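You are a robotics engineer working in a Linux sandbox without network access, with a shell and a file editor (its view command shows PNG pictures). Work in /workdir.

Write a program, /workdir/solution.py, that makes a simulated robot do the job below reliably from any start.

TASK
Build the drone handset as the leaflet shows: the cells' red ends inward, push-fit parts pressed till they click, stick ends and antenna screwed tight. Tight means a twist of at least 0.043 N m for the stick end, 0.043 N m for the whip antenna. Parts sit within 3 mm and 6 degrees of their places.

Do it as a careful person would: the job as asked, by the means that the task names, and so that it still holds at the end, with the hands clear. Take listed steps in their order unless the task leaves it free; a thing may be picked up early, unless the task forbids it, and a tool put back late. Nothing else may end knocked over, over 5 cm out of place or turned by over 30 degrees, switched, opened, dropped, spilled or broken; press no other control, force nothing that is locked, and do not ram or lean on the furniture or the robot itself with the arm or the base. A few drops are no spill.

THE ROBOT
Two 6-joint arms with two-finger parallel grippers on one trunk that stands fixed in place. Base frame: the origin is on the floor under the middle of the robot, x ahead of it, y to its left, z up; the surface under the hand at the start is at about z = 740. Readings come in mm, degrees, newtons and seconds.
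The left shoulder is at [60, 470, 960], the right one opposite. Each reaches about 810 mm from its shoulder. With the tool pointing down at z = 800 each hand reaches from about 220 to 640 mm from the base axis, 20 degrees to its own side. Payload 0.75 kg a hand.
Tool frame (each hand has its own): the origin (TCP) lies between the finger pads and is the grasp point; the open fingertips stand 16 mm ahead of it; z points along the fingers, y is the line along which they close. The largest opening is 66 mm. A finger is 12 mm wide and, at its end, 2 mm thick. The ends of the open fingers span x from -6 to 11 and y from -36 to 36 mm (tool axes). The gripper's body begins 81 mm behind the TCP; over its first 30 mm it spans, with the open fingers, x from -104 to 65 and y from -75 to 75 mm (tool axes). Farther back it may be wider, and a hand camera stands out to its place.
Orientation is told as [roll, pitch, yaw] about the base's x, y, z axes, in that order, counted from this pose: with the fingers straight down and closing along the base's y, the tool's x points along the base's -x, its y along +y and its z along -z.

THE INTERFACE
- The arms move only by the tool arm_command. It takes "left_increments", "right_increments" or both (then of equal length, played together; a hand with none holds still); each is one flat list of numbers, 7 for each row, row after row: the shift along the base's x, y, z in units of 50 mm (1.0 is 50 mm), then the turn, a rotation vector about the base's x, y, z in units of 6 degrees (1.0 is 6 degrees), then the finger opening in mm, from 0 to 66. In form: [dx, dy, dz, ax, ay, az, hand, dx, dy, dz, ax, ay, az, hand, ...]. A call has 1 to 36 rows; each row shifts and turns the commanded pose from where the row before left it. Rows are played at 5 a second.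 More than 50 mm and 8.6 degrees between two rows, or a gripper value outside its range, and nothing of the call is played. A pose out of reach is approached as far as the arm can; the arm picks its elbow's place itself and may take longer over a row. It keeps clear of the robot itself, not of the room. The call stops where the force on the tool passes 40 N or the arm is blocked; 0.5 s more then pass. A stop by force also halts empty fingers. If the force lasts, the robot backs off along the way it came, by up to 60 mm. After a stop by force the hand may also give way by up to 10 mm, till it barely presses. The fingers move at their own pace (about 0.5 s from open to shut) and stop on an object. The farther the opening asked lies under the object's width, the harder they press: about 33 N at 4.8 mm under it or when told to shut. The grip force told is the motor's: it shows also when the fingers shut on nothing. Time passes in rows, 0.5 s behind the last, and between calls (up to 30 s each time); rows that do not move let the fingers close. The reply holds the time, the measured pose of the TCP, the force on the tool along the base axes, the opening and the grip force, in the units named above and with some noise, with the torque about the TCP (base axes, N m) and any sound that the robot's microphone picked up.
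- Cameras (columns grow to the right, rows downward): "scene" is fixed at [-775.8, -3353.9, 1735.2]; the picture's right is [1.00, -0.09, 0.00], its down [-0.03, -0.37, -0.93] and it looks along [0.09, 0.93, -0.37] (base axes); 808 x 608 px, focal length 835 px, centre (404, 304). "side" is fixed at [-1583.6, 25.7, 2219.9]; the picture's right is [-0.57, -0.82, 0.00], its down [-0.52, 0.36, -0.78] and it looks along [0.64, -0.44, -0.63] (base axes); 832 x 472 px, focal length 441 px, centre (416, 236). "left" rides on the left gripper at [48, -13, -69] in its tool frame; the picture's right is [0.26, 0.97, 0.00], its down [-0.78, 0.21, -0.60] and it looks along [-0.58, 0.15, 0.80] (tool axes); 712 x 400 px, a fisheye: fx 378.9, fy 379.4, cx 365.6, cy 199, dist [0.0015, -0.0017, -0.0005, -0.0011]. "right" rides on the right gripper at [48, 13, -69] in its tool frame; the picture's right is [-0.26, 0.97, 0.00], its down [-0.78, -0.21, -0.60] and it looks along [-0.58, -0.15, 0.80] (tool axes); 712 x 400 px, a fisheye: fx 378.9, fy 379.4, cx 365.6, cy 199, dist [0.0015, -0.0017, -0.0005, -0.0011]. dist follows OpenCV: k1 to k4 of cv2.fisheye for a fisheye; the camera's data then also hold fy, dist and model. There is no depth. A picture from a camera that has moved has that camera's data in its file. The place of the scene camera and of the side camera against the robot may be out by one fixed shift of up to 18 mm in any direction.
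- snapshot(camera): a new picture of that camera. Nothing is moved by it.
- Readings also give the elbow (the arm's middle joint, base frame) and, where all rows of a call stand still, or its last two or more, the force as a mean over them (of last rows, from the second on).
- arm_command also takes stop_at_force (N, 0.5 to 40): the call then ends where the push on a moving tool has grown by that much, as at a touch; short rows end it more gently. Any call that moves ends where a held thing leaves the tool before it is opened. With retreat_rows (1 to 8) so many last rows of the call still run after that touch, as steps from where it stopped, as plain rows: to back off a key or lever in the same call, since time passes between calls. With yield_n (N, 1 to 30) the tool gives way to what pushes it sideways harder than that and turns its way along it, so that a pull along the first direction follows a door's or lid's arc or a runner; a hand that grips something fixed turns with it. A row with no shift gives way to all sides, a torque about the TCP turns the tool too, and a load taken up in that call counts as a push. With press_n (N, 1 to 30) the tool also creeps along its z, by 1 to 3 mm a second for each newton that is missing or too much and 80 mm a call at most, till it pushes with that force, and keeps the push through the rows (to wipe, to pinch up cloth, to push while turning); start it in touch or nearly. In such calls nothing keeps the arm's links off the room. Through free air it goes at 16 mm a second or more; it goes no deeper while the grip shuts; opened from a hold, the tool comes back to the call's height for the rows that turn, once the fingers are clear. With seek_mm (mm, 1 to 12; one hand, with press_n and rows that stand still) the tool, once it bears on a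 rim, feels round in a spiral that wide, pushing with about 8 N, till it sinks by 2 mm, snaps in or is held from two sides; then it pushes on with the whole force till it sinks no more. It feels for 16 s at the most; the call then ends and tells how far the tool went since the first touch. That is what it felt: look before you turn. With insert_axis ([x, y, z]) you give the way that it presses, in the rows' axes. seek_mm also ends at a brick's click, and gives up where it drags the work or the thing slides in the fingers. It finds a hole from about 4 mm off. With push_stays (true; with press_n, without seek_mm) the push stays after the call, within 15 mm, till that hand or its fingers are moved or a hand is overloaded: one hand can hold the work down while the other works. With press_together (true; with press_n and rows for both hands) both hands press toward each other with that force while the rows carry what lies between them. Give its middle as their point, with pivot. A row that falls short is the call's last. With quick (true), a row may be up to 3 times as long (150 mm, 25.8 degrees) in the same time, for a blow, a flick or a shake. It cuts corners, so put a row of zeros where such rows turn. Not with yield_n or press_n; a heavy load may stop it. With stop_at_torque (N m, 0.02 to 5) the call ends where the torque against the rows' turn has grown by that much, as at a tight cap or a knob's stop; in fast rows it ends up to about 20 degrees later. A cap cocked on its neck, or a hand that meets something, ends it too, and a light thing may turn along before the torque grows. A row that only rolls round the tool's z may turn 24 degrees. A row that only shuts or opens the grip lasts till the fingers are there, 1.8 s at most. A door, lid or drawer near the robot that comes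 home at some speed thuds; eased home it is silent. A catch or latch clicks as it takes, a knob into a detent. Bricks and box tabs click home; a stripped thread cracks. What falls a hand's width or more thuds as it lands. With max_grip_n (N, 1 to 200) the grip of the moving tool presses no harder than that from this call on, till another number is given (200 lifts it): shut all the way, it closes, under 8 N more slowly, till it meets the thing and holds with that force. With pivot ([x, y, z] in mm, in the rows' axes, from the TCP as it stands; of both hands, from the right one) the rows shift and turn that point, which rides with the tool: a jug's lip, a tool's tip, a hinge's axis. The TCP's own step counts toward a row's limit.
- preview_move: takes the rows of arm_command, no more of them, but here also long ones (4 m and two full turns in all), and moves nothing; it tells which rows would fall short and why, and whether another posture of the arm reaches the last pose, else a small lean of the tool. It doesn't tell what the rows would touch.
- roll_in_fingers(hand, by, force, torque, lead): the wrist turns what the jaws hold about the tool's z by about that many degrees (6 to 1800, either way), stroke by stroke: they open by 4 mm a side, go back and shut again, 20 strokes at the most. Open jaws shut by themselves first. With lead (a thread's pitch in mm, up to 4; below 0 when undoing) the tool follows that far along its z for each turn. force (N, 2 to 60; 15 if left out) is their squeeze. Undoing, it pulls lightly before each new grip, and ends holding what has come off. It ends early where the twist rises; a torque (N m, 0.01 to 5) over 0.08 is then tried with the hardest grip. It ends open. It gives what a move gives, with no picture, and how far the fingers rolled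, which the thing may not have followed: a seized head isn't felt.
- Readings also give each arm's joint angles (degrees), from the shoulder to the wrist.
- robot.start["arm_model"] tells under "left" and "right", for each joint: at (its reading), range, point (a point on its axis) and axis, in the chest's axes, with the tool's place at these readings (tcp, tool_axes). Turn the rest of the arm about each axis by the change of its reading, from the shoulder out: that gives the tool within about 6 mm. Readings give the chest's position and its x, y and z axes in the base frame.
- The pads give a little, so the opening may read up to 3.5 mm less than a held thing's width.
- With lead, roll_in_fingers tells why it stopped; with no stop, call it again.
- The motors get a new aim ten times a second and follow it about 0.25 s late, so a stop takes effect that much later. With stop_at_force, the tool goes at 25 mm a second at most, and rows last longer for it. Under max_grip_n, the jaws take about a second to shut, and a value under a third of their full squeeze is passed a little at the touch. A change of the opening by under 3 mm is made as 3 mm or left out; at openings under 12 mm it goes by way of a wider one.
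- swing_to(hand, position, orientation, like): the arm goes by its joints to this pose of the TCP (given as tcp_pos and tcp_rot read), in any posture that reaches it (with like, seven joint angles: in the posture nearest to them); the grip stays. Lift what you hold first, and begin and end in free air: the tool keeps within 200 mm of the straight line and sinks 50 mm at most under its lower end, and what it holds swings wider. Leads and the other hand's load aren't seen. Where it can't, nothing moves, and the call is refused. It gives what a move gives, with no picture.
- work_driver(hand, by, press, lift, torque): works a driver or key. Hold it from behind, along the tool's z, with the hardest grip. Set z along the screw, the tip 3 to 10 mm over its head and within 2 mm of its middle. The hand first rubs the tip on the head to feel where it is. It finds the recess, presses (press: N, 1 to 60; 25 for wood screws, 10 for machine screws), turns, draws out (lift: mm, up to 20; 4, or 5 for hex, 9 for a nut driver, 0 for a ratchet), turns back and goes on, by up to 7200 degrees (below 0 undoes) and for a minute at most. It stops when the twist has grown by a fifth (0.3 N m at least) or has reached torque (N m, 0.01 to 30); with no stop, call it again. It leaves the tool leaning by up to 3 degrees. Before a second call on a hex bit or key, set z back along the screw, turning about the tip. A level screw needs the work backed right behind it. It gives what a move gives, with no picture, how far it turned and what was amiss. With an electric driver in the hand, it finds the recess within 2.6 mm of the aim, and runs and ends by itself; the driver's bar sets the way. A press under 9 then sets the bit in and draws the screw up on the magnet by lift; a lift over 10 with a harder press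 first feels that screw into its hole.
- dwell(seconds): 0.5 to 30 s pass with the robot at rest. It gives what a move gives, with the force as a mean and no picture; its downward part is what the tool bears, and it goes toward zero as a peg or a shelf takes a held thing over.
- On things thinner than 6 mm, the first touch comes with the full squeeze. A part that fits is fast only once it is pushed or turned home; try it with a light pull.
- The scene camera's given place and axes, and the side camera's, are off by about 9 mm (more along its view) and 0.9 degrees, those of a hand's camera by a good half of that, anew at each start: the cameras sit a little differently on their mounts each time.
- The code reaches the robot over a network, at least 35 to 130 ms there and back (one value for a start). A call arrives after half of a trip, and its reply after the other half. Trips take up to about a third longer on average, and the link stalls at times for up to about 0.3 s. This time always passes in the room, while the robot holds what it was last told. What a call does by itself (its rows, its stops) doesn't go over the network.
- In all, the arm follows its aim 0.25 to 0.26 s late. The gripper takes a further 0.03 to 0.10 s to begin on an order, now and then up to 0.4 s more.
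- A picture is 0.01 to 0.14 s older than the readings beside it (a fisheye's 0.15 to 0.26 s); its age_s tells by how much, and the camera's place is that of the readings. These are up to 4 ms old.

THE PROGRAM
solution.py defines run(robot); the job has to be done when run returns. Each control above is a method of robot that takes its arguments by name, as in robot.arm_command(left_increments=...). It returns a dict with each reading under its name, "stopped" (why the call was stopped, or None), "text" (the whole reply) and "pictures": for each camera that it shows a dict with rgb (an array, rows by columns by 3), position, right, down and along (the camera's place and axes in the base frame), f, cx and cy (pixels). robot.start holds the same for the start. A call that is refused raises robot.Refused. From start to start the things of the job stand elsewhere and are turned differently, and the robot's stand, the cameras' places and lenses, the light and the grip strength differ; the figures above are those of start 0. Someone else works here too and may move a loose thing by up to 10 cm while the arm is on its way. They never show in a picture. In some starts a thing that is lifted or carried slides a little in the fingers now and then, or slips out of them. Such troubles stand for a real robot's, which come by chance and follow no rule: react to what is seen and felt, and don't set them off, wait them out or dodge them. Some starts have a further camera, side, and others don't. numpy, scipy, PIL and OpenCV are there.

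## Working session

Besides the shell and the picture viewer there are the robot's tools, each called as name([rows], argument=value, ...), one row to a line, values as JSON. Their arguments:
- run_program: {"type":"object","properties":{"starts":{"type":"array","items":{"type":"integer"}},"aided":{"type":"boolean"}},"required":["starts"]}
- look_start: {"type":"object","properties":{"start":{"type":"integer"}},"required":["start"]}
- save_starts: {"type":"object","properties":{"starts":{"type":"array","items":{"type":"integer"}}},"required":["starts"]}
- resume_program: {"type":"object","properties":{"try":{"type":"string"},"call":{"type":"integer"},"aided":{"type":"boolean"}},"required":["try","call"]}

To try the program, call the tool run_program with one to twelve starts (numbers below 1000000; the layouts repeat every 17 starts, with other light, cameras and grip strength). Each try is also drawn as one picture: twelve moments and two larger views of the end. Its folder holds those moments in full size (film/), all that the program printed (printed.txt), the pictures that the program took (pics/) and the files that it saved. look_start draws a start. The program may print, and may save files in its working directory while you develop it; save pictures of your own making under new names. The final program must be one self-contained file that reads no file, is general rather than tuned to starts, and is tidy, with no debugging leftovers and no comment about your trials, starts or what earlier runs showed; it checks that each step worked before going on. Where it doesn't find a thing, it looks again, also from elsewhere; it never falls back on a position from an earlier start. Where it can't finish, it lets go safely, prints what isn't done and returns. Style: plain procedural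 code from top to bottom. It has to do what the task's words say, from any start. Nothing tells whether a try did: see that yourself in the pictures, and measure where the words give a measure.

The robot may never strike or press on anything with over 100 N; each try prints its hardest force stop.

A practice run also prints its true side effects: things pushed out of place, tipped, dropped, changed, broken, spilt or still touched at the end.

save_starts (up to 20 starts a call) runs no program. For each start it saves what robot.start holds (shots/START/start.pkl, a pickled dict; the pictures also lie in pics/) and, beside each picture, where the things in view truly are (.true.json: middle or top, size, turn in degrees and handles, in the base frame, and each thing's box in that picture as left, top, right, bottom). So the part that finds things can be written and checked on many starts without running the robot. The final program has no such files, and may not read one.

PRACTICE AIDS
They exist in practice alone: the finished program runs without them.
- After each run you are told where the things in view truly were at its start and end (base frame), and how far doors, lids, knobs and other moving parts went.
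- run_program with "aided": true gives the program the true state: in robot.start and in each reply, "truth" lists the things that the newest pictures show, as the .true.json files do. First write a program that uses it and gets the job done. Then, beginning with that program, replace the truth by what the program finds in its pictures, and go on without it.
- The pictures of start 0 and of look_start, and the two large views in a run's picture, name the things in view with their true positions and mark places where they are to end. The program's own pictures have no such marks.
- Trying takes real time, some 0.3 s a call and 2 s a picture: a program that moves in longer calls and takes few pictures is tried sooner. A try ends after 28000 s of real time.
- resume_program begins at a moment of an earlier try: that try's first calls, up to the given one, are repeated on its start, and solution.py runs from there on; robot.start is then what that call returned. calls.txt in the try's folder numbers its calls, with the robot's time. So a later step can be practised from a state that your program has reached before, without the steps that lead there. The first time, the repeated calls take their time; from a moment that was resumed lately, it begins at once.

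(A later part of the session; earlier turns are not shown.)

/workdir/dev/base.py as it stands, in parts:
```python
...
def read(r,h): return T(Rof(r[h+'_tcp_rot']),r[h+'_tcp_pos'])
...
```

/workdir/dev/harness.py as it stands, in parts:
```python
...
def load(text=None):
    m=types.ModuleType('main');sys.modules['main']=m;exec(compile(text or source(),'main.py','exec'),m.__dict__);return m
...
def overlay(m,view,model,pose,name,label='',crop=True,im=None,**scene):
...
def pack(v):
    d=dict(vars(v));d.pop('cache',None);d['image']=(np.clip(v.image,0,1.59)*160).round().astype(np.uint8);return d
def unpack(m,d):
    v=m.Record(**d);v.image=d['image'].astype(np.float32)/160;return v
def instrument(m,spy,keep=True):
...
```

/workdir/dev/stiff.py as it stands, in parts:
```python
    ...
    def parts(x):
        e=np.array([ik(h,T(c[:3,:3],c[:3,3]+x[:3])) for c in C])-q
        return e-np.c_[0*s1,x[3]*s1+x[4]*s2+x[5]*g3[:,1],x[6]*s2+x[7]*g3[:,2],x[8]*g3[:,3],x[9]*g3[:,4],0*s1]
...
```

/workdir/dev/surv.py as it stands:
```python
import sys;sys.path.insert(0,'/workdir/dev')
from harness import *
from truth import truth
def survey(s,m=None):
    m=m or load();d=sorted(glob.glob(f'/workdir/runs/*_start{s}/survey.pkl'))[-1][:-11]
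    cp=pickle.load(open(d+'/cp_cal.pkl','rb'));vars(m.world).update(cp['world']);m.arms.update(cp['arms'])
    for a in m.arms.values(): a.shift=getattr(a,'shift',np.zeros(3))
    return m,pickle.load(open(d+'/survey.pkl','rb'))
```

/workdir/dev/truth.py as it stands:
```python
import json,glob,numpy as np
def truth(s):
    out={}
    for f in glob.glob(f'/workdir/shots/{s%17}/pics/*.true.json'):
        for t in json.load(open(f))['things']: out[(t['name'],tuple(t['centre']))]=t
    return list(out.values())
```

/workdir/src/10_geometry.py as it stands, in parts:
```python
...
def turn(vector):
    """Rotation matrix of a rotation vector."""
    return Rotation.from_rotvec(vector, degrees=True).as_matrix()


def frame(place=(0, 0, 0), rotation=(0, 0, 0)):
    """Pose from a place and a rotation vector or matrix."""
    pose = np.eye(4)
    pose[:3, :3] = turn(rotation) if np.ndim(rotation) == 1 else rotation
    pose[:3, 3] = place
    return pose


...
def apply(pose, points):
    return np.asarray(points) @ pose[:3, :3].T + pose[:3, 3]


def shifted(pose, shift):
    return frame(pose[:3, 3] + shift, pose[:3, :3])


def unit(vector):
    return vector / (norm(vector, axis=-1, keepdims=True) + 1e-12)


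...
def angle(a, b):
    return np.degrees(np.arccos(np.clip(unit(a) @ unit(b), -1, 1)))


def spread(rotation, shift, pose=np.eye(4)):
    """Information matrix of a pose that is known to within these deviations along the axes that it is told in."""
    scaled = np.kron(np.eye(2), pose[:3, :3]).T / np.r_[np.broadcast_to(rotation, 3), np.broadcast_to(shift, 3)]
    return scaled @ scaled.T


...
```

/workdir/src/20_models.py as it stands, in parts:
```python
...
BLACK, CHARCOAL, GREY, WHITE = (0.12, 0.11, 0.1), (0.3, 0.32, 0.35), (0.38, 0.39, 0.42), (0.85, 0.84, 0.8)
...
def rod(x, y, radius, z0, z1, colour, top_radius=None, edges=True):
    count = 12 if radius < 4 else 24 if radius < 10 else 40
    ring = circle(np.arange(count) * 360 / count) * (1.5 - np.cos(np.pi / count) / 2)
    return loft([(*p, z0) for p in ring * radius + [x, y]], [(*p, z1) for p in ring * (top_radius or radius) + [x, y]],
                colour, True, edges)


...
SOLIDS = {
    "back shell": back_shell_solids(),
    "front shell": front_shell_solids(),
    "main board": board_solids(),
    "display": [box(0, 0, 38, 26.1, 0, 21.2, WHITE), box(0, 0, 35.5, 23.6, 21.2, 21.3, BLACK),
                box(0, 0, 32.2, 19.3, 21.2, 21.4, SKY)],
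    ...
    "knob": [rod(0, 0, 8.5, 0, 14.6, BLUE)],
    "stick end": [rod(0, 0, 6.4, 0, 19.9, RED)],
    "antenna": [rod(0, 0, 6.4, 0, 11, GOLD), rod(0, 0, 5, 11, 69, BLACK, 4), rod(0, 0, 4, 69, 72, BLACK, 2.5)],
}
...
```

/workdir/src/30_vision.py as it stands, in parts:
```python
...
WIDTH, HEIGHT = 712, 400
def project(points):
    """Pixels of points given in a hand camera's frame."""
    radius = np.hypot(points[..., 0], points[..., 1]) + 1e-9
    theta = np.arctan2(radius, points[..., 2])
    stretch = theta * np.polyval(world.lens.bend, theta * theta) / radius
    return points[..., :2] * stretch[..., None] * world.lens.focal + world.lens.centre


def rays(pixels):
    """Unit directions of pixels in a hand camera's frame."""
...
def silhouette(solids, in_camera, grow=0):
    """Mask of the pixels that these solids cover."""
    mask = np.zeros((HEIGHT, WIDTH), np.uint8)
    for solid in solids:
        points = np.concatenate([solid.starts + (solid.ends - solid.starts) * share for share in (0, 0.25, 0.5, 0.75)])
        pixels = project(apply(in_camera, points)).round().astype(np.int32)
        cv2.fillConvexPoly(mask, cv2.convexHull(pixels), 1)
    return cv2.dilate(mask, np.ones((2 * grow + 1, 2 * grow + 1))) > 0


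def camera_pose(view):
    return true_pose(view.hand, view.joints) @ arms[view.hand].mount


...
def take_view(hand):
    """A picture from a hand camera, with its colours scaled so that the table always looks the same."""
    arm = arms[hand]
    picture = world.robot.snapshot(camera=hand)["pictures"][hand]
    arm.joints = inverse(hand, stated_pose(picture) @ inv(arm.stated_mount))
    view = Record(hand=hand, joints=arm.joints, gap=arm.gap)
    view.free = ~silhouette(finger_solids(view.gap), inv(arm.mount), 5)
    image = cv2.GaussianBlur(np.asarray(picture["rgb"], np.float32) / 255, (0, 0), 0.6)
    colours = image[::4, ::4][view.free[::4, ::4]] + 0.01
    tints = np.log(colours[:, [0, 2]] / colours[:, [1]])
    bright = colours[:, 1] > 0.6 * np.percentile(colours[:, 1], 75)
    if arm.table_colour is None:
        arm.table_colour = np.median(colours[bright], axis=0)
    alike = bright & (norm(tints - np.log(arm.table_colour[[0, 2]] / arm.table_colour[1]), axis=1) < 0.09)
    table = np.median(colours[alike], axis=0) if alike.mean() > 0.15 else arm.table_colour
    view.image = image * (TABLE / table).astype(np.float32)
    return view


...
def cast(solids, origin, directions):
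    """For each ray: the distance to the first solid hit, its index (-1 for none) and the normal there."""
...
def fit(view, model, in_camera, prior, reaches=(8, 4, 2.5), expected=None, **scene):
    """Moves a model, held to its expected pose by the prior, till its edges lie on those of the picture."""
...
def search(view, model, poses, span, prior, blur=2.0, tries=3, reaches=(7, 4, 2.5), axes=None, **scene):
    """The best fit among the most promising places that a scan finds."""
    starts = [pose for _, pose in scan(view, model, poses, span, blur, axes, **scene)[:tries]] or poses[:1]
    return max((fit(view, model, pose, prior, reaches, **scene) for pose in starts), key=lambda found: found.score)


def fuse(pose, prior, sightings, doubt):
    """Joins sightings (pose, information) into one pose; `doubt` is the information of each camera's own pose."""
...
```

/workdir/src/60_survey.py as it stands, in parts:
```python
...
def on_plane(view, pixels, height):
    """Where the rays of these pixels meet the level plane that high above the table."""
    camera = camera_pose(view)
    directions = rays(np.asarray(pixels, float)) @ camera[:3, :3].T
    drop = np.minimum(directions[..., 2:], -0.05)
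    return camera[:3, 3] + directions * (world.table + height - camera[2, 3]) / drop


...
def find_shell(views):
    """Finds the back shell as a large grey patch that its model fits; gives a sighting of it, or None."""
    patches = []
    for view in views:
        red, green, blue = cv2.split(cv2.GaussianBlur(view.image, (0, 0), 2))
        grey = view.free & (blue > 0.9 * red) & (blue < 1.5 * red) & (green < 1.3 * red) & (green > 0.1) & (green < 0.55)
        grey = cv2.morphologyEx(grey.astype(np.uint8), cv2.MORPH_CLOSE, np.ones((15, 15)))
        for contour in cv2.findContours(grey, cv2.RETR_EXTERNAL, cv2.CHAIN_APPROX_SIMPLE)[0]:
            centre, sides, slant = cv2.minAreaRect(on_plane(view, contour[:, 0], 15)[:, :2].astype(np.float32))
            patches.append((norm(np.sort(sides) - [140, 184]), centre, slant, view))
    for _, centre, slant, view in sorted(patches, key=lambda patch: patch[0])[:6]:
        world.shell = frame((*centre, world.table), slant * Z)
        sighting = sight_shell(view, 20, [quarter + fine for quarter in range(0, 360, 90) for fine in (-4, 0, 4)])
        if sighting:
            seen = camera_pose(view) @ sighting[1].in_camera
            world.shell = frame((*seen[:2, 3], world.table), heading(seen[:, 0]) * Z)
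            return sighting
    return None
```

View /workdir/v/a.png

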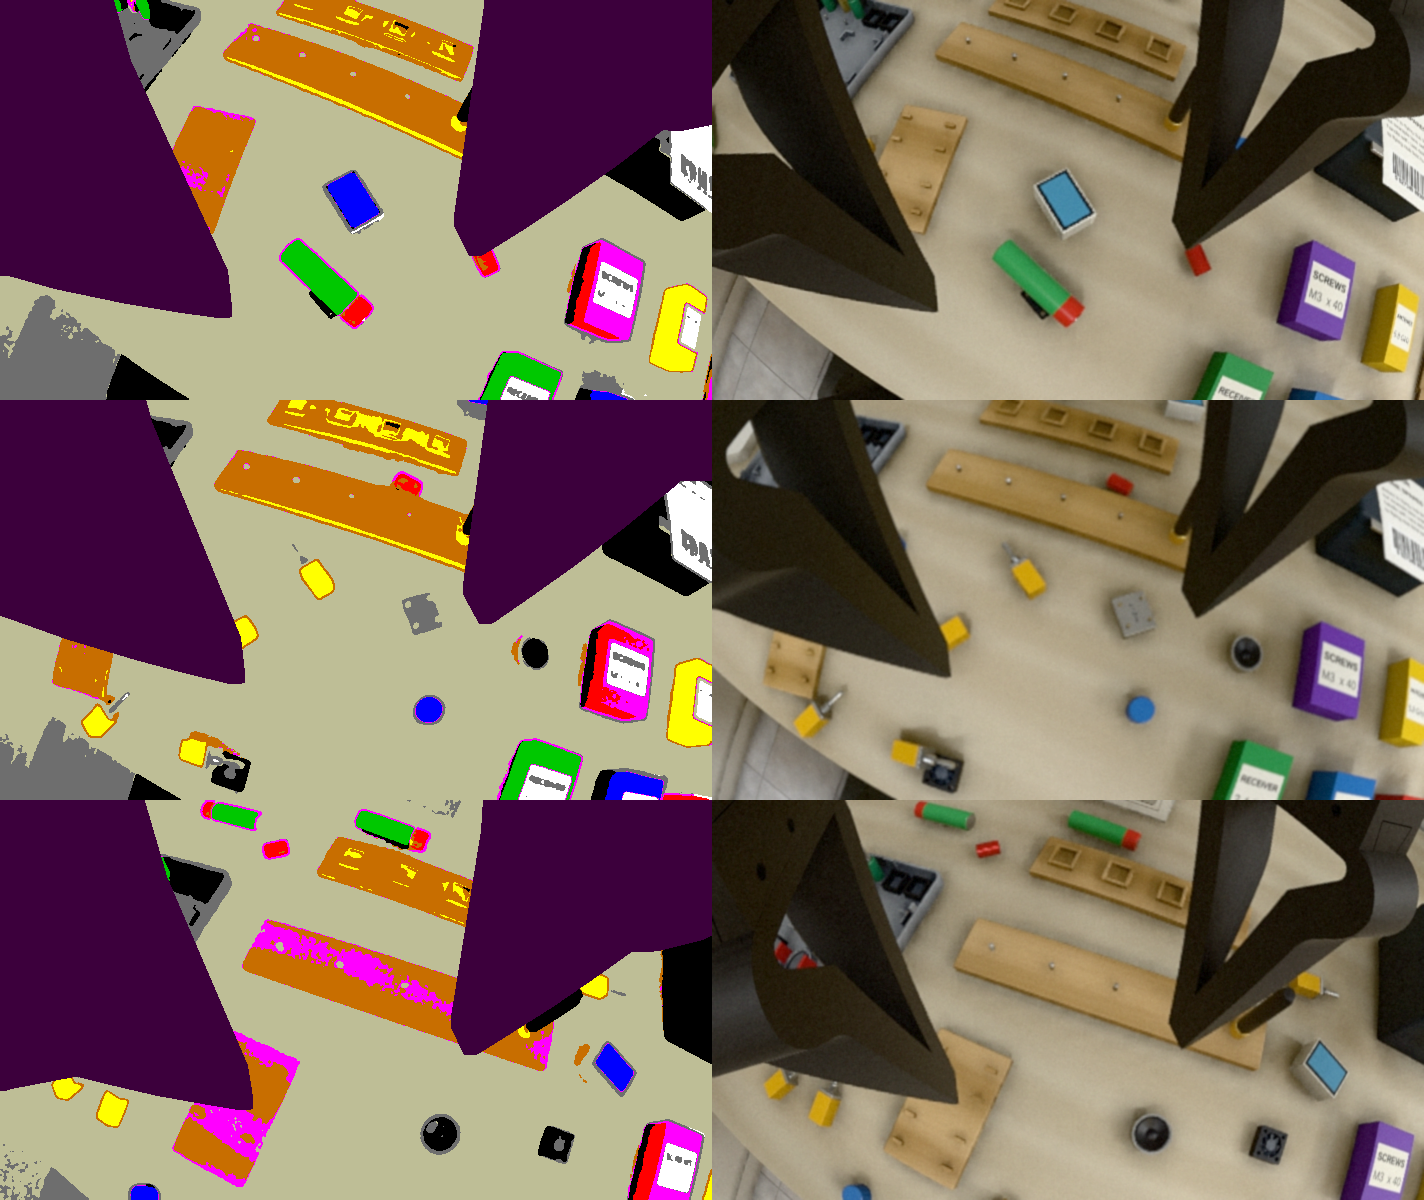

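```bash
cd /workdir && cat > src/25_parts.py <<'E'


# ---------------------------------------------------------------- the kinds of parts and their seats

def describe(hue, area, symmetry, middle, widths, tip, ups=(Z,)):
    """A kind of part.

    hue, area: the colour patch that gives it away; symmetry: how often it repeats round its z (0 for round);
    middle: where it is gripped; widths: its width there along x and y; tip: how high over its foot the fingers end
    when it is fitted; ups: the directions that may point up when it lies on the table.
    """
    return Record(hue=hue, area=area, symmetry=symmetry, middle=np.array(middle, float), widths=widths, tip=tip, ups=ups)


KINDS = {
    "front shell": describe("white", 17000, 1, (0, 24, 26), (14.4, 24), 21.5),
    "main board": describe("green", 2800, 1, (0, 0, 7), (43.9, None), 3),
    "display": describe("blue", 600, 2, (0, 0, 12), (38, 26.1), 6),
    "radio module": describe("grey", 650, 2, (0, 0, 6), (28, 24), 4.7),
    "fan": describe("dark", 550, 4, (0, 0, 5), (22.9, 22.9), 2.5),
    "cell": describe("green", 950, 1, (0, 0, 9), (None, 17.6), 4),
    "speaker": describe("dark", 420, 0, (0, 0, 7), (26, 26), 5.5),
    "switch": describe("yellow", 400, 4, (0, 0, 15), (13.7, 13.7), 11.5, (X, Z)),
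    "gimbal": describe("dark", 2600, 4, (0, 0, 16), (45.8, 45.8), 11),
    "knob": describe("blue", 330, 0, (0, 0, 8), (17, 17), 4),
    "stick end": describe("red", 280, 0, (0, 0, 10), (12.8, 12.8), 7, (X, Z)),
    "antenna": describe("dark", 450, 0, (0, 0, 30), (9.5, 9.5), 24, (Z, X)),
}


def seat(kind, x, y, z, rim, push=0, yaw=0):
    """A place in the back shell; rim: how far above it the part first can touch; push: the force that drives it home."""
    return Record(kind=kind, pose=frame((x, y, z), yaw * Z), rim=rim, push=push)


SEATS = ([seat("main board", 0, 6, FLOOR, 7.6, 8),
          seat("display", 0, -10, FLOOR + 8.1, 3.3, 25),
          seat("radio module", 0, 24.8, FLOOR + 8.1, 3.3, 25),
          seat("fan", 0, 24.8, FLOOR + 18.1, 3.6, 15),
          seat("cell", 53, -48, FLOOR + 5, 14, 25, 180), seat("cell", -53, -48, FLOOR + 5, 14, 25),
          seat("speaker", 0, -50, FLOOR, 4, 20)]
         + [seat("switch", x, 52, FLOOR, 8.7, 25) for x in (74, 49, -49, -74)]
         + [seat("gimbal", x, 3, FLOOR, 6.9, 25) for x in (55, -55)]
         + [seat("front shell", 0, 0, 18.1, 18, 30)]
         + [seat("knob", x, 54, 38.5, 6.6, 20) for x in (24, -24)]
         + [seat("stick end", x, 3, FLOOR + 37, 9.5) for x in (55, -55)]
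         + [seat("antenna", 0, 57, 38.8, 6.8)])


def middle_of(part):
    return apply(part.pose, KINDS[part.kind].middle)


def laid_down(kind, pose, up):
    """This pose of a part, turned about its middle till `up` points up, and let down onto the table."""
    now = pose[:3, :3] @ up
    axis = np.cross(now, Z)
    rotation = turn(unit(axis if norm(axis) > 1e-6 else X) * angle(now, Z)) @ pose[:3, :3]
    place = apply(pose, KINDS[kind].middle) - rotation @ KINDS[kind].middle
    return frame((*place[:2], world.table - (MODELS[kind].points @ up).min()), rotation)


def turned(part, degrees):
    """The part's pose turned about the plumb line through its middle."""
    return frame(middle_of(part), degrees * Z) @ frame(-middle_of(part)) @ part.pose
E
cat > src/65_detect.py <<'E'


# ---------------------------------------------------------------- finding the parts

HUES = ("red", "green", "blue", "yellow", "dark", "wood", "table", "white", "grey", "other")


def hues(image):
    """The index in HUES of each pixel."""
    red, green, blue = np.moveaxis(np.maximum(image, 0) + 0.03, -1, 0)
    warm, cool, light = np.log(red / green), np.log(blue / green), np.maximum(np.maximum(red, green), blue)
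    rules = [(warm > 0.65) & (cool > -0.8) & (cool < 0.4) & (light > 0.2),
             (warm < -0.35) & (cool < -0.1) & (light > 0.17),
             (warm < -0.3) & (light > 0.23),
             (cool < -1.15) & (light > 0.28),
             light < 0.25,
             (cool < -0.32) & (warm > 0.17),
             (cool < -0.125) & (np.abs(warm - 0.09) < 0.1),
             (light > 0.66) & (np.abs(cool) < 0.2),
             (np.abs(warm) < 0.2) & (np.abs(cool) < 0.25)]
    return np.select(rules, range(len(rules)), len(rules)).astype(np.uint8)


def patches(view, kind, covered):
    """Places on the table where a view shows a patch like this kind's, each with how unlike it is."""
    spec, camera = KINDS[kind], camera_pose(view)
    mask = ((view.hues == HUES.index(spec.hue)) & view.free & ~covered).astype(np.uint8)
    mask = cv2.morphologyEx(cv2.morphologyEx(mask, cv2.MORPH_OPEN, np.ones((3, 3))), cv2.MORPH_CLOSE, np.ones((7, 7)))
    count, labels, stats, centres = cv2.connectedComponentsWithStats(mask)
    cut = set(labels[cv2.erode(np.pad(view.free[1:-1, 1:-1], 1).astype(np.uint8), np.ones((5, 5))) == 0])
    found = []
    for k in range(1, count):
        place = on_plane(view, centres[k], {"antenna": 50, "display": 21}.get(kind, spec.middle[2] * 0.8))
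        distance = norm(place - camera[:3, 3])
        unlike = abs(np.log(stats[k, cv2.CC_STAT_AREA] * (distance / world.lens.focal[0]) ** 2 / spec.area))
        if unlike < 1.2 and distance < 480 and 215 < place[0] < 830 and -500 < place[1] < 700:
            found.append((unlike + distance / 400 + (k in cut), place, view))
    return found


def hue_match(view, kind, in_camera):
    """How well the part's own colour fills its outline in a view, and ends there."""
    solids, hue = SOLIDS[kind], HUES.index(KINDS[kind].hue)
    inside, near, wide = (silhouette(solids, in_camera, grow) for grow in (0, 3, 7))
    rows, columns = np.nonzero(inside & view.free)
    if len(rows) < 30:
        return 0
    rows, columns = rows[::len(rows) // 400 + 1], columns[::len(rows) // 400 + 1]
    _, which, _ = cast(solids, inv(in_camera)[:3, 3], rays(np.c_[columns, rows]) @ in_camera[:3, :3])
    own = np.r_[hues(np.array([GREY if s.colour == STEEL else s.colour for s in solids])) == hue, False][which]
    filled = (view.hues[rows, columns] == hue)[own].sum() / (own.sum() + 1)
    ring = (view.hues == hue)[wide & ~near & view.free]
    return min(1, filled / 0.7) * (1 - ring.sum() / (len(ring) + 1))


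def share_in_view(view, kind, pose):
    """The share of a part that lies in the free part of a view."""
    pixels = project(apply(inv(camera_pose(view)) @ pose, MODELS[kind].points[::5])).round().astype(int)
    inside = ((pixels >= 0) & (pixels < [WIDTH, HEIGHT])).all(1)
    return view.free[tuple(pixels[inside].T[::-1])].sum() / len(pixels)


def yaws(kind, up):
    """The turns on the table that make a part look different."""
    symmetry = KINDS[kind].symmetry if abs(up[2]) > 0.9 else 2 if kind == "stick end" else 1
    return np.arange(0, 360 / symmetry, 8 if kind == "front shell" else 12) if symmetry else [0]


def settle_pose(part):
    """Takes a part to lie flat on the table unless it is clearly seen not to."""
    up = max(KINDS[part.kind].ups, key=lambda up: abs(part.pose[2, :3] @ up))
    if KINDS[part.kind].symmetry == 0 and abs(part.pose[2, 2]) < 0.5:
        up = unit(part.pose[2, :3] * [1, 1, 0])
    if part.kind == "cell":
        part.pose = shifted(laid_down("cell", part.pose, unit(part.pose[2, :3] * [0, 1, 1])), 0)
    flat = laid_down(part.kind, part.pose, up)
    part.flat = angle(part.pose[:3, :3] @ up, Z) < 9 and abs((part.pose - flat)[2] @ np.r_[KINDS[part.kind].middle, 1]) < 4
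    if part.flat:
        part.pose = flat


def examine(kind, place, view, views, up):
    """Fits a kind of part at a place in one view, and checks it in others; gives the part with its merit."""
    model, camera = MODELS[kind], camera_pose(view)
    part = Record(kind=kind, pose=laid_down(kind, frame(place - KINDS[kind].middle), up))
    if kind == "antenna" and up[2] > 0.9:
        part.pose = shifted(part.pose, 10 * Z)
    span = 40 if kind == "front shell" else 14
    part.pose = camera @ search(view, model, [inv(camera) @ turned(part, yaw) for yaw in yaws(kind, up)], span,
                                spread((3, 3, 10), (8, 8, 1.5), part.pose), 3 if span > 20 else 2, 4).in_camera
    shares = [share_in_view(other, kind, part.pose) for other in views]
    distances = [norm(camera_pose(other)[:3, 3] - middle_of(part)) for other in views]
    best = sorted(range(len(views)), key=lambda k: distances[k] / (shares[k] ** 2 + 0.01))[:4]
    chosen = [views[k] for k in best if shares[k] > 0.5 and distances[k] < 520] or [view]
    start = part.pose
    for span in (7, 0):
        fits = []
        for other in chosen:
            pose = inv(camera_pose(other)) @ part.pose
            prior = spread(5, (4, 4, 3), part.pose)
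            fits.append(search(other, model, [pose], span, prior, 1.5, 2, (4, 2.5)) if span else fit(other, model, pose, prior))
        part.pose = fuse(start, spread(10, 8), [(camera_pose(other) @ found.in_camera, found.information)
                                               for other, found in zip(chosen, fits)], spread(0.7, 1.2))
    merits = [found.score * hue_match(other, kind, found.in_camera) for other, found in zip(chosen, fits)]
    part.merit = np.mean(sorted(merits)[-3:]) * (1 if len(merits) > 1 else 0.9)
    part.merits = merits
    return part


def known_solids():
    """The solids of everything that is known to be on the table, each with its pose."""
    return [(SOLIDS["back shell"], world.shell)] + [(SOLIDS[part.kind], part.pose) for part in world.parts]


def covered_pixels(view, grow):
    to_camera = inv(camera_pose(view))
    return np.any([silhouette(solids, to_camera @ pose, grow) for solids, pose in known_solids()], axis=0)


def missing(kind):
    return sum(seat.kind == kind for seat in SEATS) - sum(part.kind == kind for part in world.parts)


def find_parts(views):
    """Adds the parts that these views show and that are not known yet to world.parts."""
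    tried, candidates = [], []
    for sweep in range(3):
        covered = [covered_pixels(view, 3) for view in views]
        for kind in filter(missing, KINDS):
            seeds = sorted((seed for view, mask in zip(views, covered) for seed in patches(view, kind, mask)),
                           key=lambda seed: seed[0])
            for up in KINDS[kind].ups[:sweep + 1]:
                budget = 4 + 2 * missing(kind)
                for _, place, view in seeds:
                    near = 50 if kind == "front shell" else 10
                    if budget and not any(k == kind and u is up and norm(p - place) < near for k, u, p in tried):
                        budget -= 1
                        tried.append((kind, up, place))
                        candidates.append(examine(kind, place, view, views, up))
        for part in sorted(candidates, key=lambda part: -part.merit):
            free = all(norm(middle_of(part) - middle_of(other)) > 11 for other in world.parts)
            if missing(part.kind) and free and part.merit > 0.45 - 0.05 * sweep:
                world.parts.append(part)
    return candidates
E
python3 - <<'E'
p='/workdir/src/30_vision.py';s=open(p).read()
s=s.replace("""    view.image = image * (TABLE / table).astype(np.float32)
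""","""    view.image = image * (TABLE / table).astype(np.float32)
    view.hues = hues(cv2.GaussianBlur(view.image, (0, 0), 0.8))
""")
s=s.replace("""        pixels = project(apply(in_camera, points)).round().astype(np.int32)
        cv2.fillConvexPoly(mask, cv2.convexHull(pixels), 1)
""","""        points = apply(in_camera, points)
        if points[:, 2].min() > 0:
            cv2.fillConvexPoly(mask, cv2.convexHull(project(points).round().astype(np.int32)), 1)
""")
open(p,'w').write(s)
p='/workdir/dev/harness.py';s=open(p).read()
s=s.replace("d.pop('cache',None);","d.pop('hues',None);").replace("/160;return v","/160;v.hues=m.hues(cv2.GaussianBlur(v.image,(0,0),.8));return v")
open(p,'w').write(s)
E
cat > dev/det.py <<'E'
import sys;sys.path.insert(0,'/workdir/dev')
from surv import *
NAMES={'cooling fan':'fan','round cell':'cell','round speaker':'speaker','stick gimbal':'gimbal','toggle switch':'switch','trim knob':'knob','handset front shell':'front shell','whip antenna':'antenna'}
for s in map(int,sys.argv[1:]):
    m,S=survey(s);V=[unpack(m,d) for d in S[:27]];m.world.parts=[];t=time.time()
    C=m.find_parts(V);T=truth(s);print('START',s,'t',round(time.time()-t),len(C),'missing',[k for k in m.KINDS if m.missing(k)])
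    for p in sorted(C,key=lambda p:(p.kind,-p.merit)):
        pts=m.MODELS[p.kind].points;c=m.apply(p.pose,(pts.min(0)+pts.max(0))/2);acc=any(p is q for q in m.world.parts)
        ts=[t for t in T if NAMES.get(t['name'],t['name'])==p.kind and np.linalg.norm(t['centre']-c)<12]
        if acc or p.merit>.28 or ts: print('+' if acc else '-',p.kind,round(p.merit,2),c.round(),'tilt',round(m.angle(p.pose[:3,2],m.Z)),*([(c-ts[0]['centre']).round(1),ts[0]['tilt']] if ts else ['??']),np.array(p.merits) if p.merit<.5 else '')
E
python3 dev/det.py 7 1
```

```text
START 7 t 71 89 missing []
+ antenna 0.46 [ 494. -285.  789.] tilt 1 ?? [0.48 0.35 0.36 0.55]
+ cell 0.77 [321. 147. 749.] tilt 1 [ 0.7 -1.6  0.3] 0 
+ cell 0.77 [ 403. -204.  749.] tilt 2 [ 0.4 -0.7 -0.2] 0 
- cell 0.76 [ 404. -203.  750.] tilt 3 [0.8 0.4 0.8] 0 
+ display 0.76 [ 435. -285.  753.] tilt 1 [ 0.1 -0.3  2.7] 0 
+ fan 0.77 [363. -25. 745.] tilt 2 [ 0.3 -1.   1.3] 0 
+ front shell 0.76 [566. 346. 755.] tilt 0 ?? 
+ gimbal 0.77 [318.  52. 761.] tilt 0 [ 0.5 -1.3 -1.9] 0 
+ gimbal 0.66 [346. 256. 761.] tilt 2 [ 0.1 -3.1 -1.8] 0 
+ knob 0.81 [325. -47. 749.] tilt 1 [ 0.6 -1.   2. ] 0 
+ knob 0.8 [ 745. -260.  748.] tilt 0 [-0.4 -0.3  0.6] 0 
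+ main board 0.69 [394. 433. 747.] tilt 0 [-0.1 -2.5  0.9] 0 
- main board 0.69 [394. 433. 747.] tilt 0 [-0.  -2.6  0.9] 0 
+ radio module 0.62 [ 326. -198.  749.] tilt 2 [ 0.5 -0.8  1.7] 0 
+ speaker 0.65 [274. -38. 748.] tilt 4 [ 0.7 -0.6  2.5] 0 
- speaker 0.37 [595. 342. 759.] tilt 1 ?? [0.34 0.35 0.34 0.4 ]
+ stick end 0.84 [654. 149. 747.] tilt 91 [-0.6 -1.6  0.6] 90 
+ stick end 0.74 [621. -63. 748.] tilt 91 [-1.1 -1.7  1.7] 90 
- stick end 0.38 [310. 123. 750.] tilt 89 ?? [0.52 0.36 0.27 0.22]
+ switch 0.71 [ 652. -236.  747.] tilt 90 ?? 
+ switch 0.66 [ 317. -290.  749.] tilt 90 [0.5 0.2 2. ] 90 
+ switch 0.62 [ 550. -132.  750.] tilt 86 [-0.6 -0.7  1.1] 85 
+ switch 0.38 [ 541. -161.  750.] tilt 98 [-1.5 -0.4  0.7] 109 [0.37 0.37 0.38 0.4 ]
- switch 0.38 [ 541. -162.  750.] tilt 95 [-2.  -0.6  0.6] 109 [0.4  0.35 0.36 0.37]
START 1 t 71 97 missing []
+ antenna 0.41 [ 561. -274.  789.] tilt 1 ?? [0.42 0.38 0.36 0.43]
+ cell 0.75 [380. 149. 750.] tilt 0 [ 0.1 -1.4  1.3] 0 
+ cell 0.71 [ 410. -234.  757.] tilt 1 [ 0.8  1.1 -0.1] 0 
- cell 0.71 [ 410. -234.  757.] tilt 1 [ 0.9  1.2 -0.2] 0 
- cell 0.71 [ 410. -234.  757.] tilt 1 [ 0.8  1.  -0.1] 0 
+ display 0.75 [ 466. -226.  753.] tilt 2 [-0.4  1.2  2.9] 0 
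+ fan 0.56 [651. 376. 747.] tilt 14 ?? 
+ front shell 0.81 [634. 353. 754.] tilt 0 ?? 
+ gimbal 0.83 [390. 286. 762.] tilt 1 [ 1.1 -0.1 -0.5] 0 
+ gimbal 0.73 [481. 434. 762.] tilt 1 [ 1.  -0.4 -1.2] 0 
+ knob 0.86 [ 570. -337.  749.] tilt 2 [-0.1  1.1  1.7] 0 
+ knob 0.82 [ 681. -120.  749.] tilt 1 [-0.9 -0.3  2.3] 0 
+ main board 0.77 [373. 480. 747.] tilt 0 [-0.7 -1.8  1.5] 0 
+ radio module 0.68 [365.  46. 748.] tilt 2 [ 0.9 -0.7  0.8] 0 
+ speaker 0.76 [ 691. -284.  746.] tilt 2 [-0.3  0.4  1.3] 0 
+ stick end 0.82 [ 730. -230.  748.] tilt 91 [-0.1  0.1  1.6] 90 
+ stick end 0.79 [ 469. -328.  748.] tilt 92 [-0.8  1.   2.1] 90 
- stick end 0.42 [ 401. -259.  754.] tilt 90 ?? [0.54 0.38 0.31 0.34]
- stick end 0.41 [ 401. -259.  755.] tilt 89 ?? [0.51 0.38 0.24 0.35]
- stick end 0.38 [392. 172. 751.] tilt 91 ?? [0.48 0.34 0.33 0.15]
+ switch 0.77 [651. -38. 748.] tilt 91 [-1.2 -0.1  1.3] 90 
+ switch 0.73 [355. -83. 749.] tilt 90 ?? 
+ switch 0.71 [641.  54. 748.] tilt 91 [-1.  -0.6  0.8] 90 
+ switch 0.59 [424. -69. 748.] tilt 90 [-0.5  0.2  1. ] 90 
```

```bash
cd /workdir && grep -h -o '"name": "whip antenna"[^}]*' -r shots runs/*/pics 2>/dev/null | head -2; python3 - <<'E'
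import sys;sys.path.insert(0,'/workdir/dev')
from surv import *
ims=[]
for s,c in ((2,(545,-284)),(5,(493,-224)),(8,(565,-295))):
    m,S=survey(s);V=[unpack(m,d) for d in S[:27]];P=m.frame((*c,750))
    L=sorted([(np.linalg.norm(m.camera_pose(v)[:3,3]-P[:3,3]),k) for k,v in enumerate(V) if m.share_in_view(v,'antenna',P)>.95])
    for _,k in L[:3]:
        v=V[k];ic=m.inv(m.camera_pose(v))@P;f=m.fit(v,m.MODELS['antenna'],ic,m.spread(1,(3,3,1)));u=m.project(m.apply(f.in_camera,(0,0,36))).astype(int)
        a=overlay(m,v,m.MODELS['antenna'],f.in_camera,None);b=cv2.resize((255*np.clip(v.image[...,::-1],0,1)**.6).astype(np.uint8),None,fx=2,fy=2,interpolation=cv2.INTER_CUBIC)
        ims.append(np.vstack([cv2.getRectSubPix(x,(160,260),(2.*u[0],2.*u[1]))[::-1,::-1] for x in (b,a)]))
cv2.imwrite('v/a.png',np.hstack(ims))
E
```

```text
"name": "whip antenna", "centre": [468.0, -132.0, 786.0], "size": [13.0, 13.0, 72.0], "yaw": -88.0, "tilt": 0, "foot_top_z": [750.0, 822.0]
"name": "whip antenna", "centre": [468.0, -132.0, 786.0], "size": [13.0, 13.0, 72.0], "yaw": -88.0, "tilt": 0, "foot_top_z": [750.0, 822.0], "box": [685, 283, 690, 299]
```

View /workdir/v/a.png

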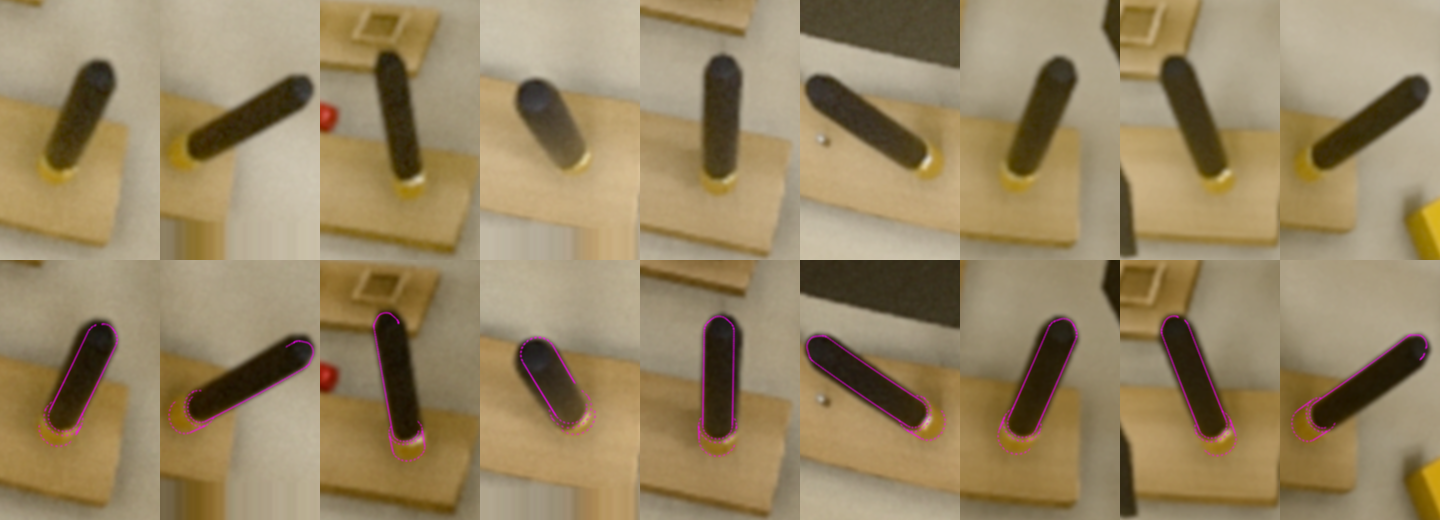

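```bash
cd /workdir && python3 - <<'E'
p='/workdir/src/20_models.py';s=open(p).read()
s=s.replace("rod(0, 0, 5, 11, 69, BLACK, 4), rod(0, 0, 4, 69, 72, BLACK, 2.5)]","rod(0, 0, 5.5, 11, 68, BLACK, 5.2), rod(0, 0, 5.2, 68, 72, BLACK, 2.5)]")
open(p,'w').write(s)
p='/workdir/src/25_parts.py';s=open(p).read()
s=s.replace("(9.5, 9.5)","(10.9, 10.9)")
s=s.replace('''    "main board": describe''','''    "gimbal": describe("dark", 2600, 4, (0, 0, 16), (45.8, 45.8), 11),
    "main board": describe''').replace('''    "gimbal": describe("dark", 2600, 4, (0, 0, 16), (45.8, 45.8), 11),
    "knob"''','''    "knob"''')
open(p,'w').write(s)
p='/workdir/src/65_detect.py';s=open(p).read()
s=s.replace('''    part.pose = camera @ search(view, model, [inv(camera) @ turned(part, yaw) for yaw in yaws(kind, up)], span,
                                spread((3, 3, 10), (8, 8, 1.5), part.pose), 3 if span > 20 else 2, 4).in_camera
''','''    found = search(view, model, [inv(camera) @ turned(part, yaw) for yaw in yaws(kind, up)], span,
                   spread((3, 3, 10), (8, 8, 1.5), part.pose), 3 if span > 20 else 2, 4)
    part.pose, part.merit = camera @ found.in_camera, 0
    if found.score * hue_match(view, kind, found.in_camera) < 0.22:
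        return part
''')
s=s.replace("    part.merits = merits\n","")
a=s.index('def find_parts')
s=s[:a]+'''def overlaps(part):
    """Whether the middle of a part lies in something that is already known."""
    for solids, pose in known_solids():
        point = apply(inv(pose), middle_of(part))
        if any((solid.normals @ point < solid.levels + 2).all() for solid in solids):
            return True
    return False


def find_parts(views):
    """Adds the parts that these views show and that are not known yet to world.parts, the surest first."""
    covered = [np.any([silhouette(solids, inv(camera_pose(view)) @ pose, 3) for solids, pose in known_solids()], axis=0)
               for view in views]
    tried, candidates = [], []

    def accept(least):
        for part in sorted(candidates, key=lambda part: -part.merit):
            if part.merit > least and missing(part.kind) and not overlaps(part):
                settle_pose(part)
                world.parts.append(part)
                for view, mask in zip(views, covered):
                    mask |= silhouette(SOLIDS[part.kind], inv(camera_pose(view)) @ part.pose, 3)

    for sweep, least in enumerate((0.5, 0.42, 0.34)):
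        for kind in filter(missing, KINDS):
            seeds = sorted((seed for view, mask in zip(views, covered) for seed in patches(view, kind, mask)),
                           key=lambda seed: seed[0])
            for up in KINDS[kind].ups[:sweep + 1]:
                budget, near = 3 + 2 * missing(kind), 50 if kind == "front shell" else 10
                for _, place, view in seeds:
                    if budget and missing(kind) and not any(k == kind and u is up and norm(p - place) < near
                                                            for k, u, p in tried):
                        budget -= 1
                        tried.append((kind, up, place))
                        candidates.append(examine(kind, place, view, views, up))
                        accept(0.64)
        accept(least)
    return candidates
'''
a=s.index('def covered_pixels');b=s.index('def missing')
s=s[:a]+s[b:]
a=s.index('def settle_pose');b=s.index('def examine')
s=s[:a]+'''def settle_pose(part):
    """Takes a part to lie flat on the table unless it is clearly seen not to."""
    if part.kind == "cell" or (KINDS[part.kind].symmetry == 0 and abs(part.pose[2, 2]) < 0.7):
        axis, top, middle = (X, Z, 9 * Z) if part.kind == "cell" else (Z, X, 0 * Z)
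        up = part.pose[2, :3]
        roll = np.degrees(np.arctan2(np.cross(top, up) @ axis, top @ up))
        part.pose = part.pose @ frame(middle, roll * axis) @ frame(-middle)
    up = max(np.vstack([np.eye(3), -np.eye(3)]), key=lambda up: part.pose[2, :3] @ up)
    flat = laid_down(part.kind, part.pose, up)
    rise = apply(part.pose, KINDS[part.kind].middle)[2] - apply(flat, KINDS[part.kind].middle)[2]
    part.flat = angle(part.pose[:3, :3] @ up, Z) < 6 and rise < 5
    if part.flat:
        part.pose = flat


'''+s[b:]
open(p,'w').write(s)
p='/workdir/dev/det.py';s=open(p).read()
s=s.replace("if acc or p.merit>.28 or ts: print","if (acc and (p.merit<.6 or not p.flat or (ts and np.linalg.norm(c-ts[0]['centre'])>3))) or (not acc and p.merit>.3 and not ts): print").replace(",np.array(p.merits) if p.merit<.5 else '')",",getattr(p,'flat',''))\n    pickle.dump(m.world.parts,open(f'/tmp/parts{s}.pkl','wb'))")
open(p,'w').write(s)
E
(python3 dev/det.py 7 1 2 > /tmp/d1 2>&1 &  python3 dev/det.py 5 8 16 > /tmp/d2 2>&1; wait); cat /tmp/d1 /tmp/d2
```

```text
START 7 t 27 38 missing []
+ antenna 0.71 [ 495. -285.  789.] tilt 0 ?? False
+ gimbal 0.66 [346. 256. 763.] tilt 0 [-0.1 -3.3 -0. ] 0 True
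+ switch 0.38 [ 541. -161.  750.] tilt 98 [-1.5 -0.4  0.7] 109 False
START 1 t 27 43 missing ['fan']
+ antenna 0.71 [ 561. -275.  789.] tilt 0 ?? False
+ cell 0.71 [ 410. -234.  757.] tilt 0 [ 0.8  1.1 -0.1] 0 False
+ switch 0.59 [424. -69. 747.] tilt 90 [-0.5  0.2 -0.2] 90 True
START 2 t 32 48 missing []
+ antenna 0.69 [ 543. -284.  789.] tilt 0 ?? False
+ display 0.61 [ 703. -261.  751.] tilt 0 [-3.7  0.   0.7] 0 True
+ fan 0.54 [ 328. -189.  744.] tilt 0 [-1.9 -0.3  0.1] 0 True
+ radio module 0.57 [ 474. -269.  747.] tilt 0 [-2.  -0.4 -0.2] 0 True
+ switch 0.44 [ 334. -176.  755.] tilt 83 [-1.   0.9 -1. ] 68 False
START 5 t 22 25 missing []
+ antenna 0.71 [ 493. -225.  787.] tilt 0 ?? False
+ radio module 0.59 [394.  -3. 746.] tilt 0 [ 0.8 -1.1 -0.9] 0 True
START 8 t 31 44 missing []
+ antenna 0.7 [ 565. -295.  787.] tilt 0 ?? False
+ radio module 0.53 [378.  56. 746.] tilt 0 [-1.8 -0.3 -1. ] 0 True
+ stick end 0.53 [ 484. -208.  746.] tilt 90 [-0.5 -0.9 -0.4] 90 True
+ stick end 0.45 [ 629. -389.  746.] tilt 90 [ 0.7  0.3 -0.4] 90 True
START 16 t 21 26 missing []
+ antenna 0.69 [ 501. -147.  789.] tilt 0 ?? False
+ radio module 0.5 [337. 175. 747.] tilt 0 [ 0.5 -0.9  0. ] 0 True
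+ stick end 0.54 [301. 300. 747.] tilt 90 [ 1.2 -0.4  0.7] 90 True
+ stick end 0.48 [401. -12. 747.] tilt 90 [ 0.8  0.4 -3.3] 65 True
- stick end 0.38 [ 345. -387.  748.] tilt 88 ?? 
- stick end 0.31 [ 348. -383.  759.] tilt 5 ?? 
```

```bash
cd /workdir && python3 - <<'E'
p='/workdir/src/65_detect.py';s=open(p).read()
a=s.index("    start = part.pose\n");b=s.index("def known_solids")
s=s[:a]+'''    part = confirm(kind, part.pose, chosen)
    if up is X and part.merit < 0.62:
        leaning = [shifted(part.pose @ frame(KINDS[kind].middle, lean * Y) @ frame(-KINDS[kind].middle), 2 * Z)
                   for lean in (-20, 20)]
        part = max([part] + [confirm(kind, pose, chosen) for pose in leaning], key=lambda part: part.merit)
    return part


'''+s[b:]
s=s.replace('''def examine(''','''def confirm(kind, start, views):
    """Fits a part to several views together; gives it with a merit between 0 and 1."""
    pose, prior = start, spread(5, (4, 4, 3), start)
    for span in (7, 1):
        fits = [search(view, MODELS[kind], [inv(camera_pose(view)) @ pose], span, prior, 1.5, 2, (4, 2.5)) for view in views]
        sightings = [(camera_pose(view) @ found.in_camera, found.information) for view, found in zip(views, fits)]
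        pose = fuse(start, spread(10, 8), sightings, spread(0.7, 1.2))
    merits = [found.score * hue_match(view, kind, found.in_camera) for view, found in zip(views, fits)]
    return Record(kind=kind, pose=pose, merit=np.mean(sorted(merits)[-3:]) * (1 if len(views) > 1 else 0.9))


def examine(''')
open(p,'w').write(s)
E
cat > src/70_map.py <<'E'


# ---------------------------------------------------------------- what is in the way

MAP_ORIGIN, MAP_SIZE = np.array([150, -560]), (760, 1320)
RACK_HEIGHT, TALLEST = 11, 85


def map_clutter(views):
    """Heights of everything but the parts, per square millimetre: what no view shows to be free counts as filled."""
    cells = np.moveaxis(np.mgrid[:MAP_SIZE[0]:2, :MAP_SIZE[1]:2], 0, -1) + MAP_ORIGIN + 0.5
    heights = np.full(cells.shape[:2], TALLEST, np.float32)
    for view in views:
        to_camera = inv(camera_pose(view))
        bare = view.hues == HUES.index("table")
        bare |= np.any([silhouette(solids, to_camera @ pose, 4) for solids, pose in known_solids()], axis=0)
        low = bare | np.isin(view.hues, [HUES.index("wood"), HUES.index("yellow")])
        bare, low = (cv2.erode(cv2.medianBlur((mask & view.free).astype(np.uint8), 5), np.ones((5, 5))) for mask in (bare, low))
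        near = norm(cells - camera_pose(view)[:2, 3], axis=-1) < 380
        for level in (0, 5, RACK_HEIGHT, 18, 26, 36, 48, 62):
            open_ = near & (heights > level)
            pixels = project(apply(to_camera, np.c_[cells[open_], np.full(open_.sum(), world.table + level)]))
            pixels = np.clip(pixels.round().astype(int) + 1, 0, [WIDTH + 1, HEIGHT + 1])
            free = np.pad(bare if level < RACK_HEIGHT else low, 1)[pixels[:, 1], pixels[:, 0]]
            heights[open_] = np.where(free, level, heights[open_])
    heights[cells[..., 0] < 262] = 0
    world.clutter = np.kron(cv2.medianBlur(heights, 3), np.ones((2, 2), np.float32))


def stamp(heights, solids, pose):
    """Raises a height map to the tops of these solids."""
    for solid in solids:
        points = apply(pose, solid.starts)
        cells = np.clip(points[:, :2] - MAP_ORIGIN, 0, np.array(MAP_SIZE) - 1)
        low, high = cells.min(0).astype(int), cells.max(0).astype(int) + 2
        window = heights[low[0]:high[0], low[1]:high[1]]
        hull = cv2.convexHull(((cells - low)[:, ::-1] * 16).astype(np.int32))
        top = cv2.fillConvexPoly(np.zeros_like(window), hull, points[:, 2].max() - world.table, cv2.LINE_4, 4)
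        np.maximum(window, top, out=window)


def height_map(without=()):
    """Heights above the table of everything that stands on it, except for these parts."""
    heights = world.clutter.copy()
    stamp(heights, SOLIDS["back shell"], world.shell)
    for part in world.parts:
        if not any(part is other for other in without):
            stamp(heights, SOLIDS[part.kind], part.pose)
    return heights


def widened(heights, radius):
    return cv2.dilate(heights, cv2.getStructuringElement(cv2.MORPH_ELLIPSE, (2 * radius + 1, 2 * radius + 1)))


def headroom(heights, poses, points):
    """For each of a stack of poses: how high the lowest of these points stays above a height map."""
    spots = points @ np.swapaxes(poses[:, :3, :3], 1, 2) + poses[:, None, :3, 3]
    cells = np.clip((spots[..., :2] - MAP_ORIGIN).round().astype(int), 0, np.array(MAP_SIZE) - 1)
    return (spots[..., 2] - world.table - heights[cells[..., 0], cells[..., 1]]).min(1)


def finger_points(gap):
    """Points on the two fingers, in the tool frame."""
    back, along, out, side = np.meshgrid([0, 2, 4, 7, 10, 14, 19, 25, 32, 40, 50, 62], np.linspace(0, 1, 5), [0, 1], [-1, 1])
    return np.stack([-1.5 - 0.355 * back + along * (11 + 0.55 * back),
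                     side * (gap / 2 + 0.1 * back + out * (1.6 + 0.36 * back)), 15 - back], -1).reshape(-1, 3)


BODY_POINTS = np.array([(x, y, z) for x in np.linspace(-104, 65, 15) for y in np.linspace(-75, 75, 13) for z in (-81, -111)]
                       + [(x, y, -62) for x in (36, 48, 60) for y in range(-36, 37, 12)], float)
E
cat > /tmp/map.py <<'E'
import sys;sys.path.insert(0,'/workdir/dev')
from surv import *
ims=[]
for s in map(int,sys.argv[1:]):
    m,S=survey(s);V=[unpack(m,d) for d in S[:27]];m.world.parts=pickle.load(open(f'/tmp/parts{s}.pkl','rb'));t=time.time()
    m.map_clutter(V);t1=time.time();H=m.height_map();print(t1-t,time.time()-t1)
    ims.append(cv2.applyColorMap((np.sqrt(H/85)*255).astype(np.uint8),cv2.COLORMAP_TURBO)[680:60:-1,::-1])
cv2.imwrite('v/a.png',np.vstack(ims))
E
python3 /tmp/map.py 7 8
```

```text
1.6508378982543945 0.009705781936645508
1.825179100036621 0.011822938919067383
```

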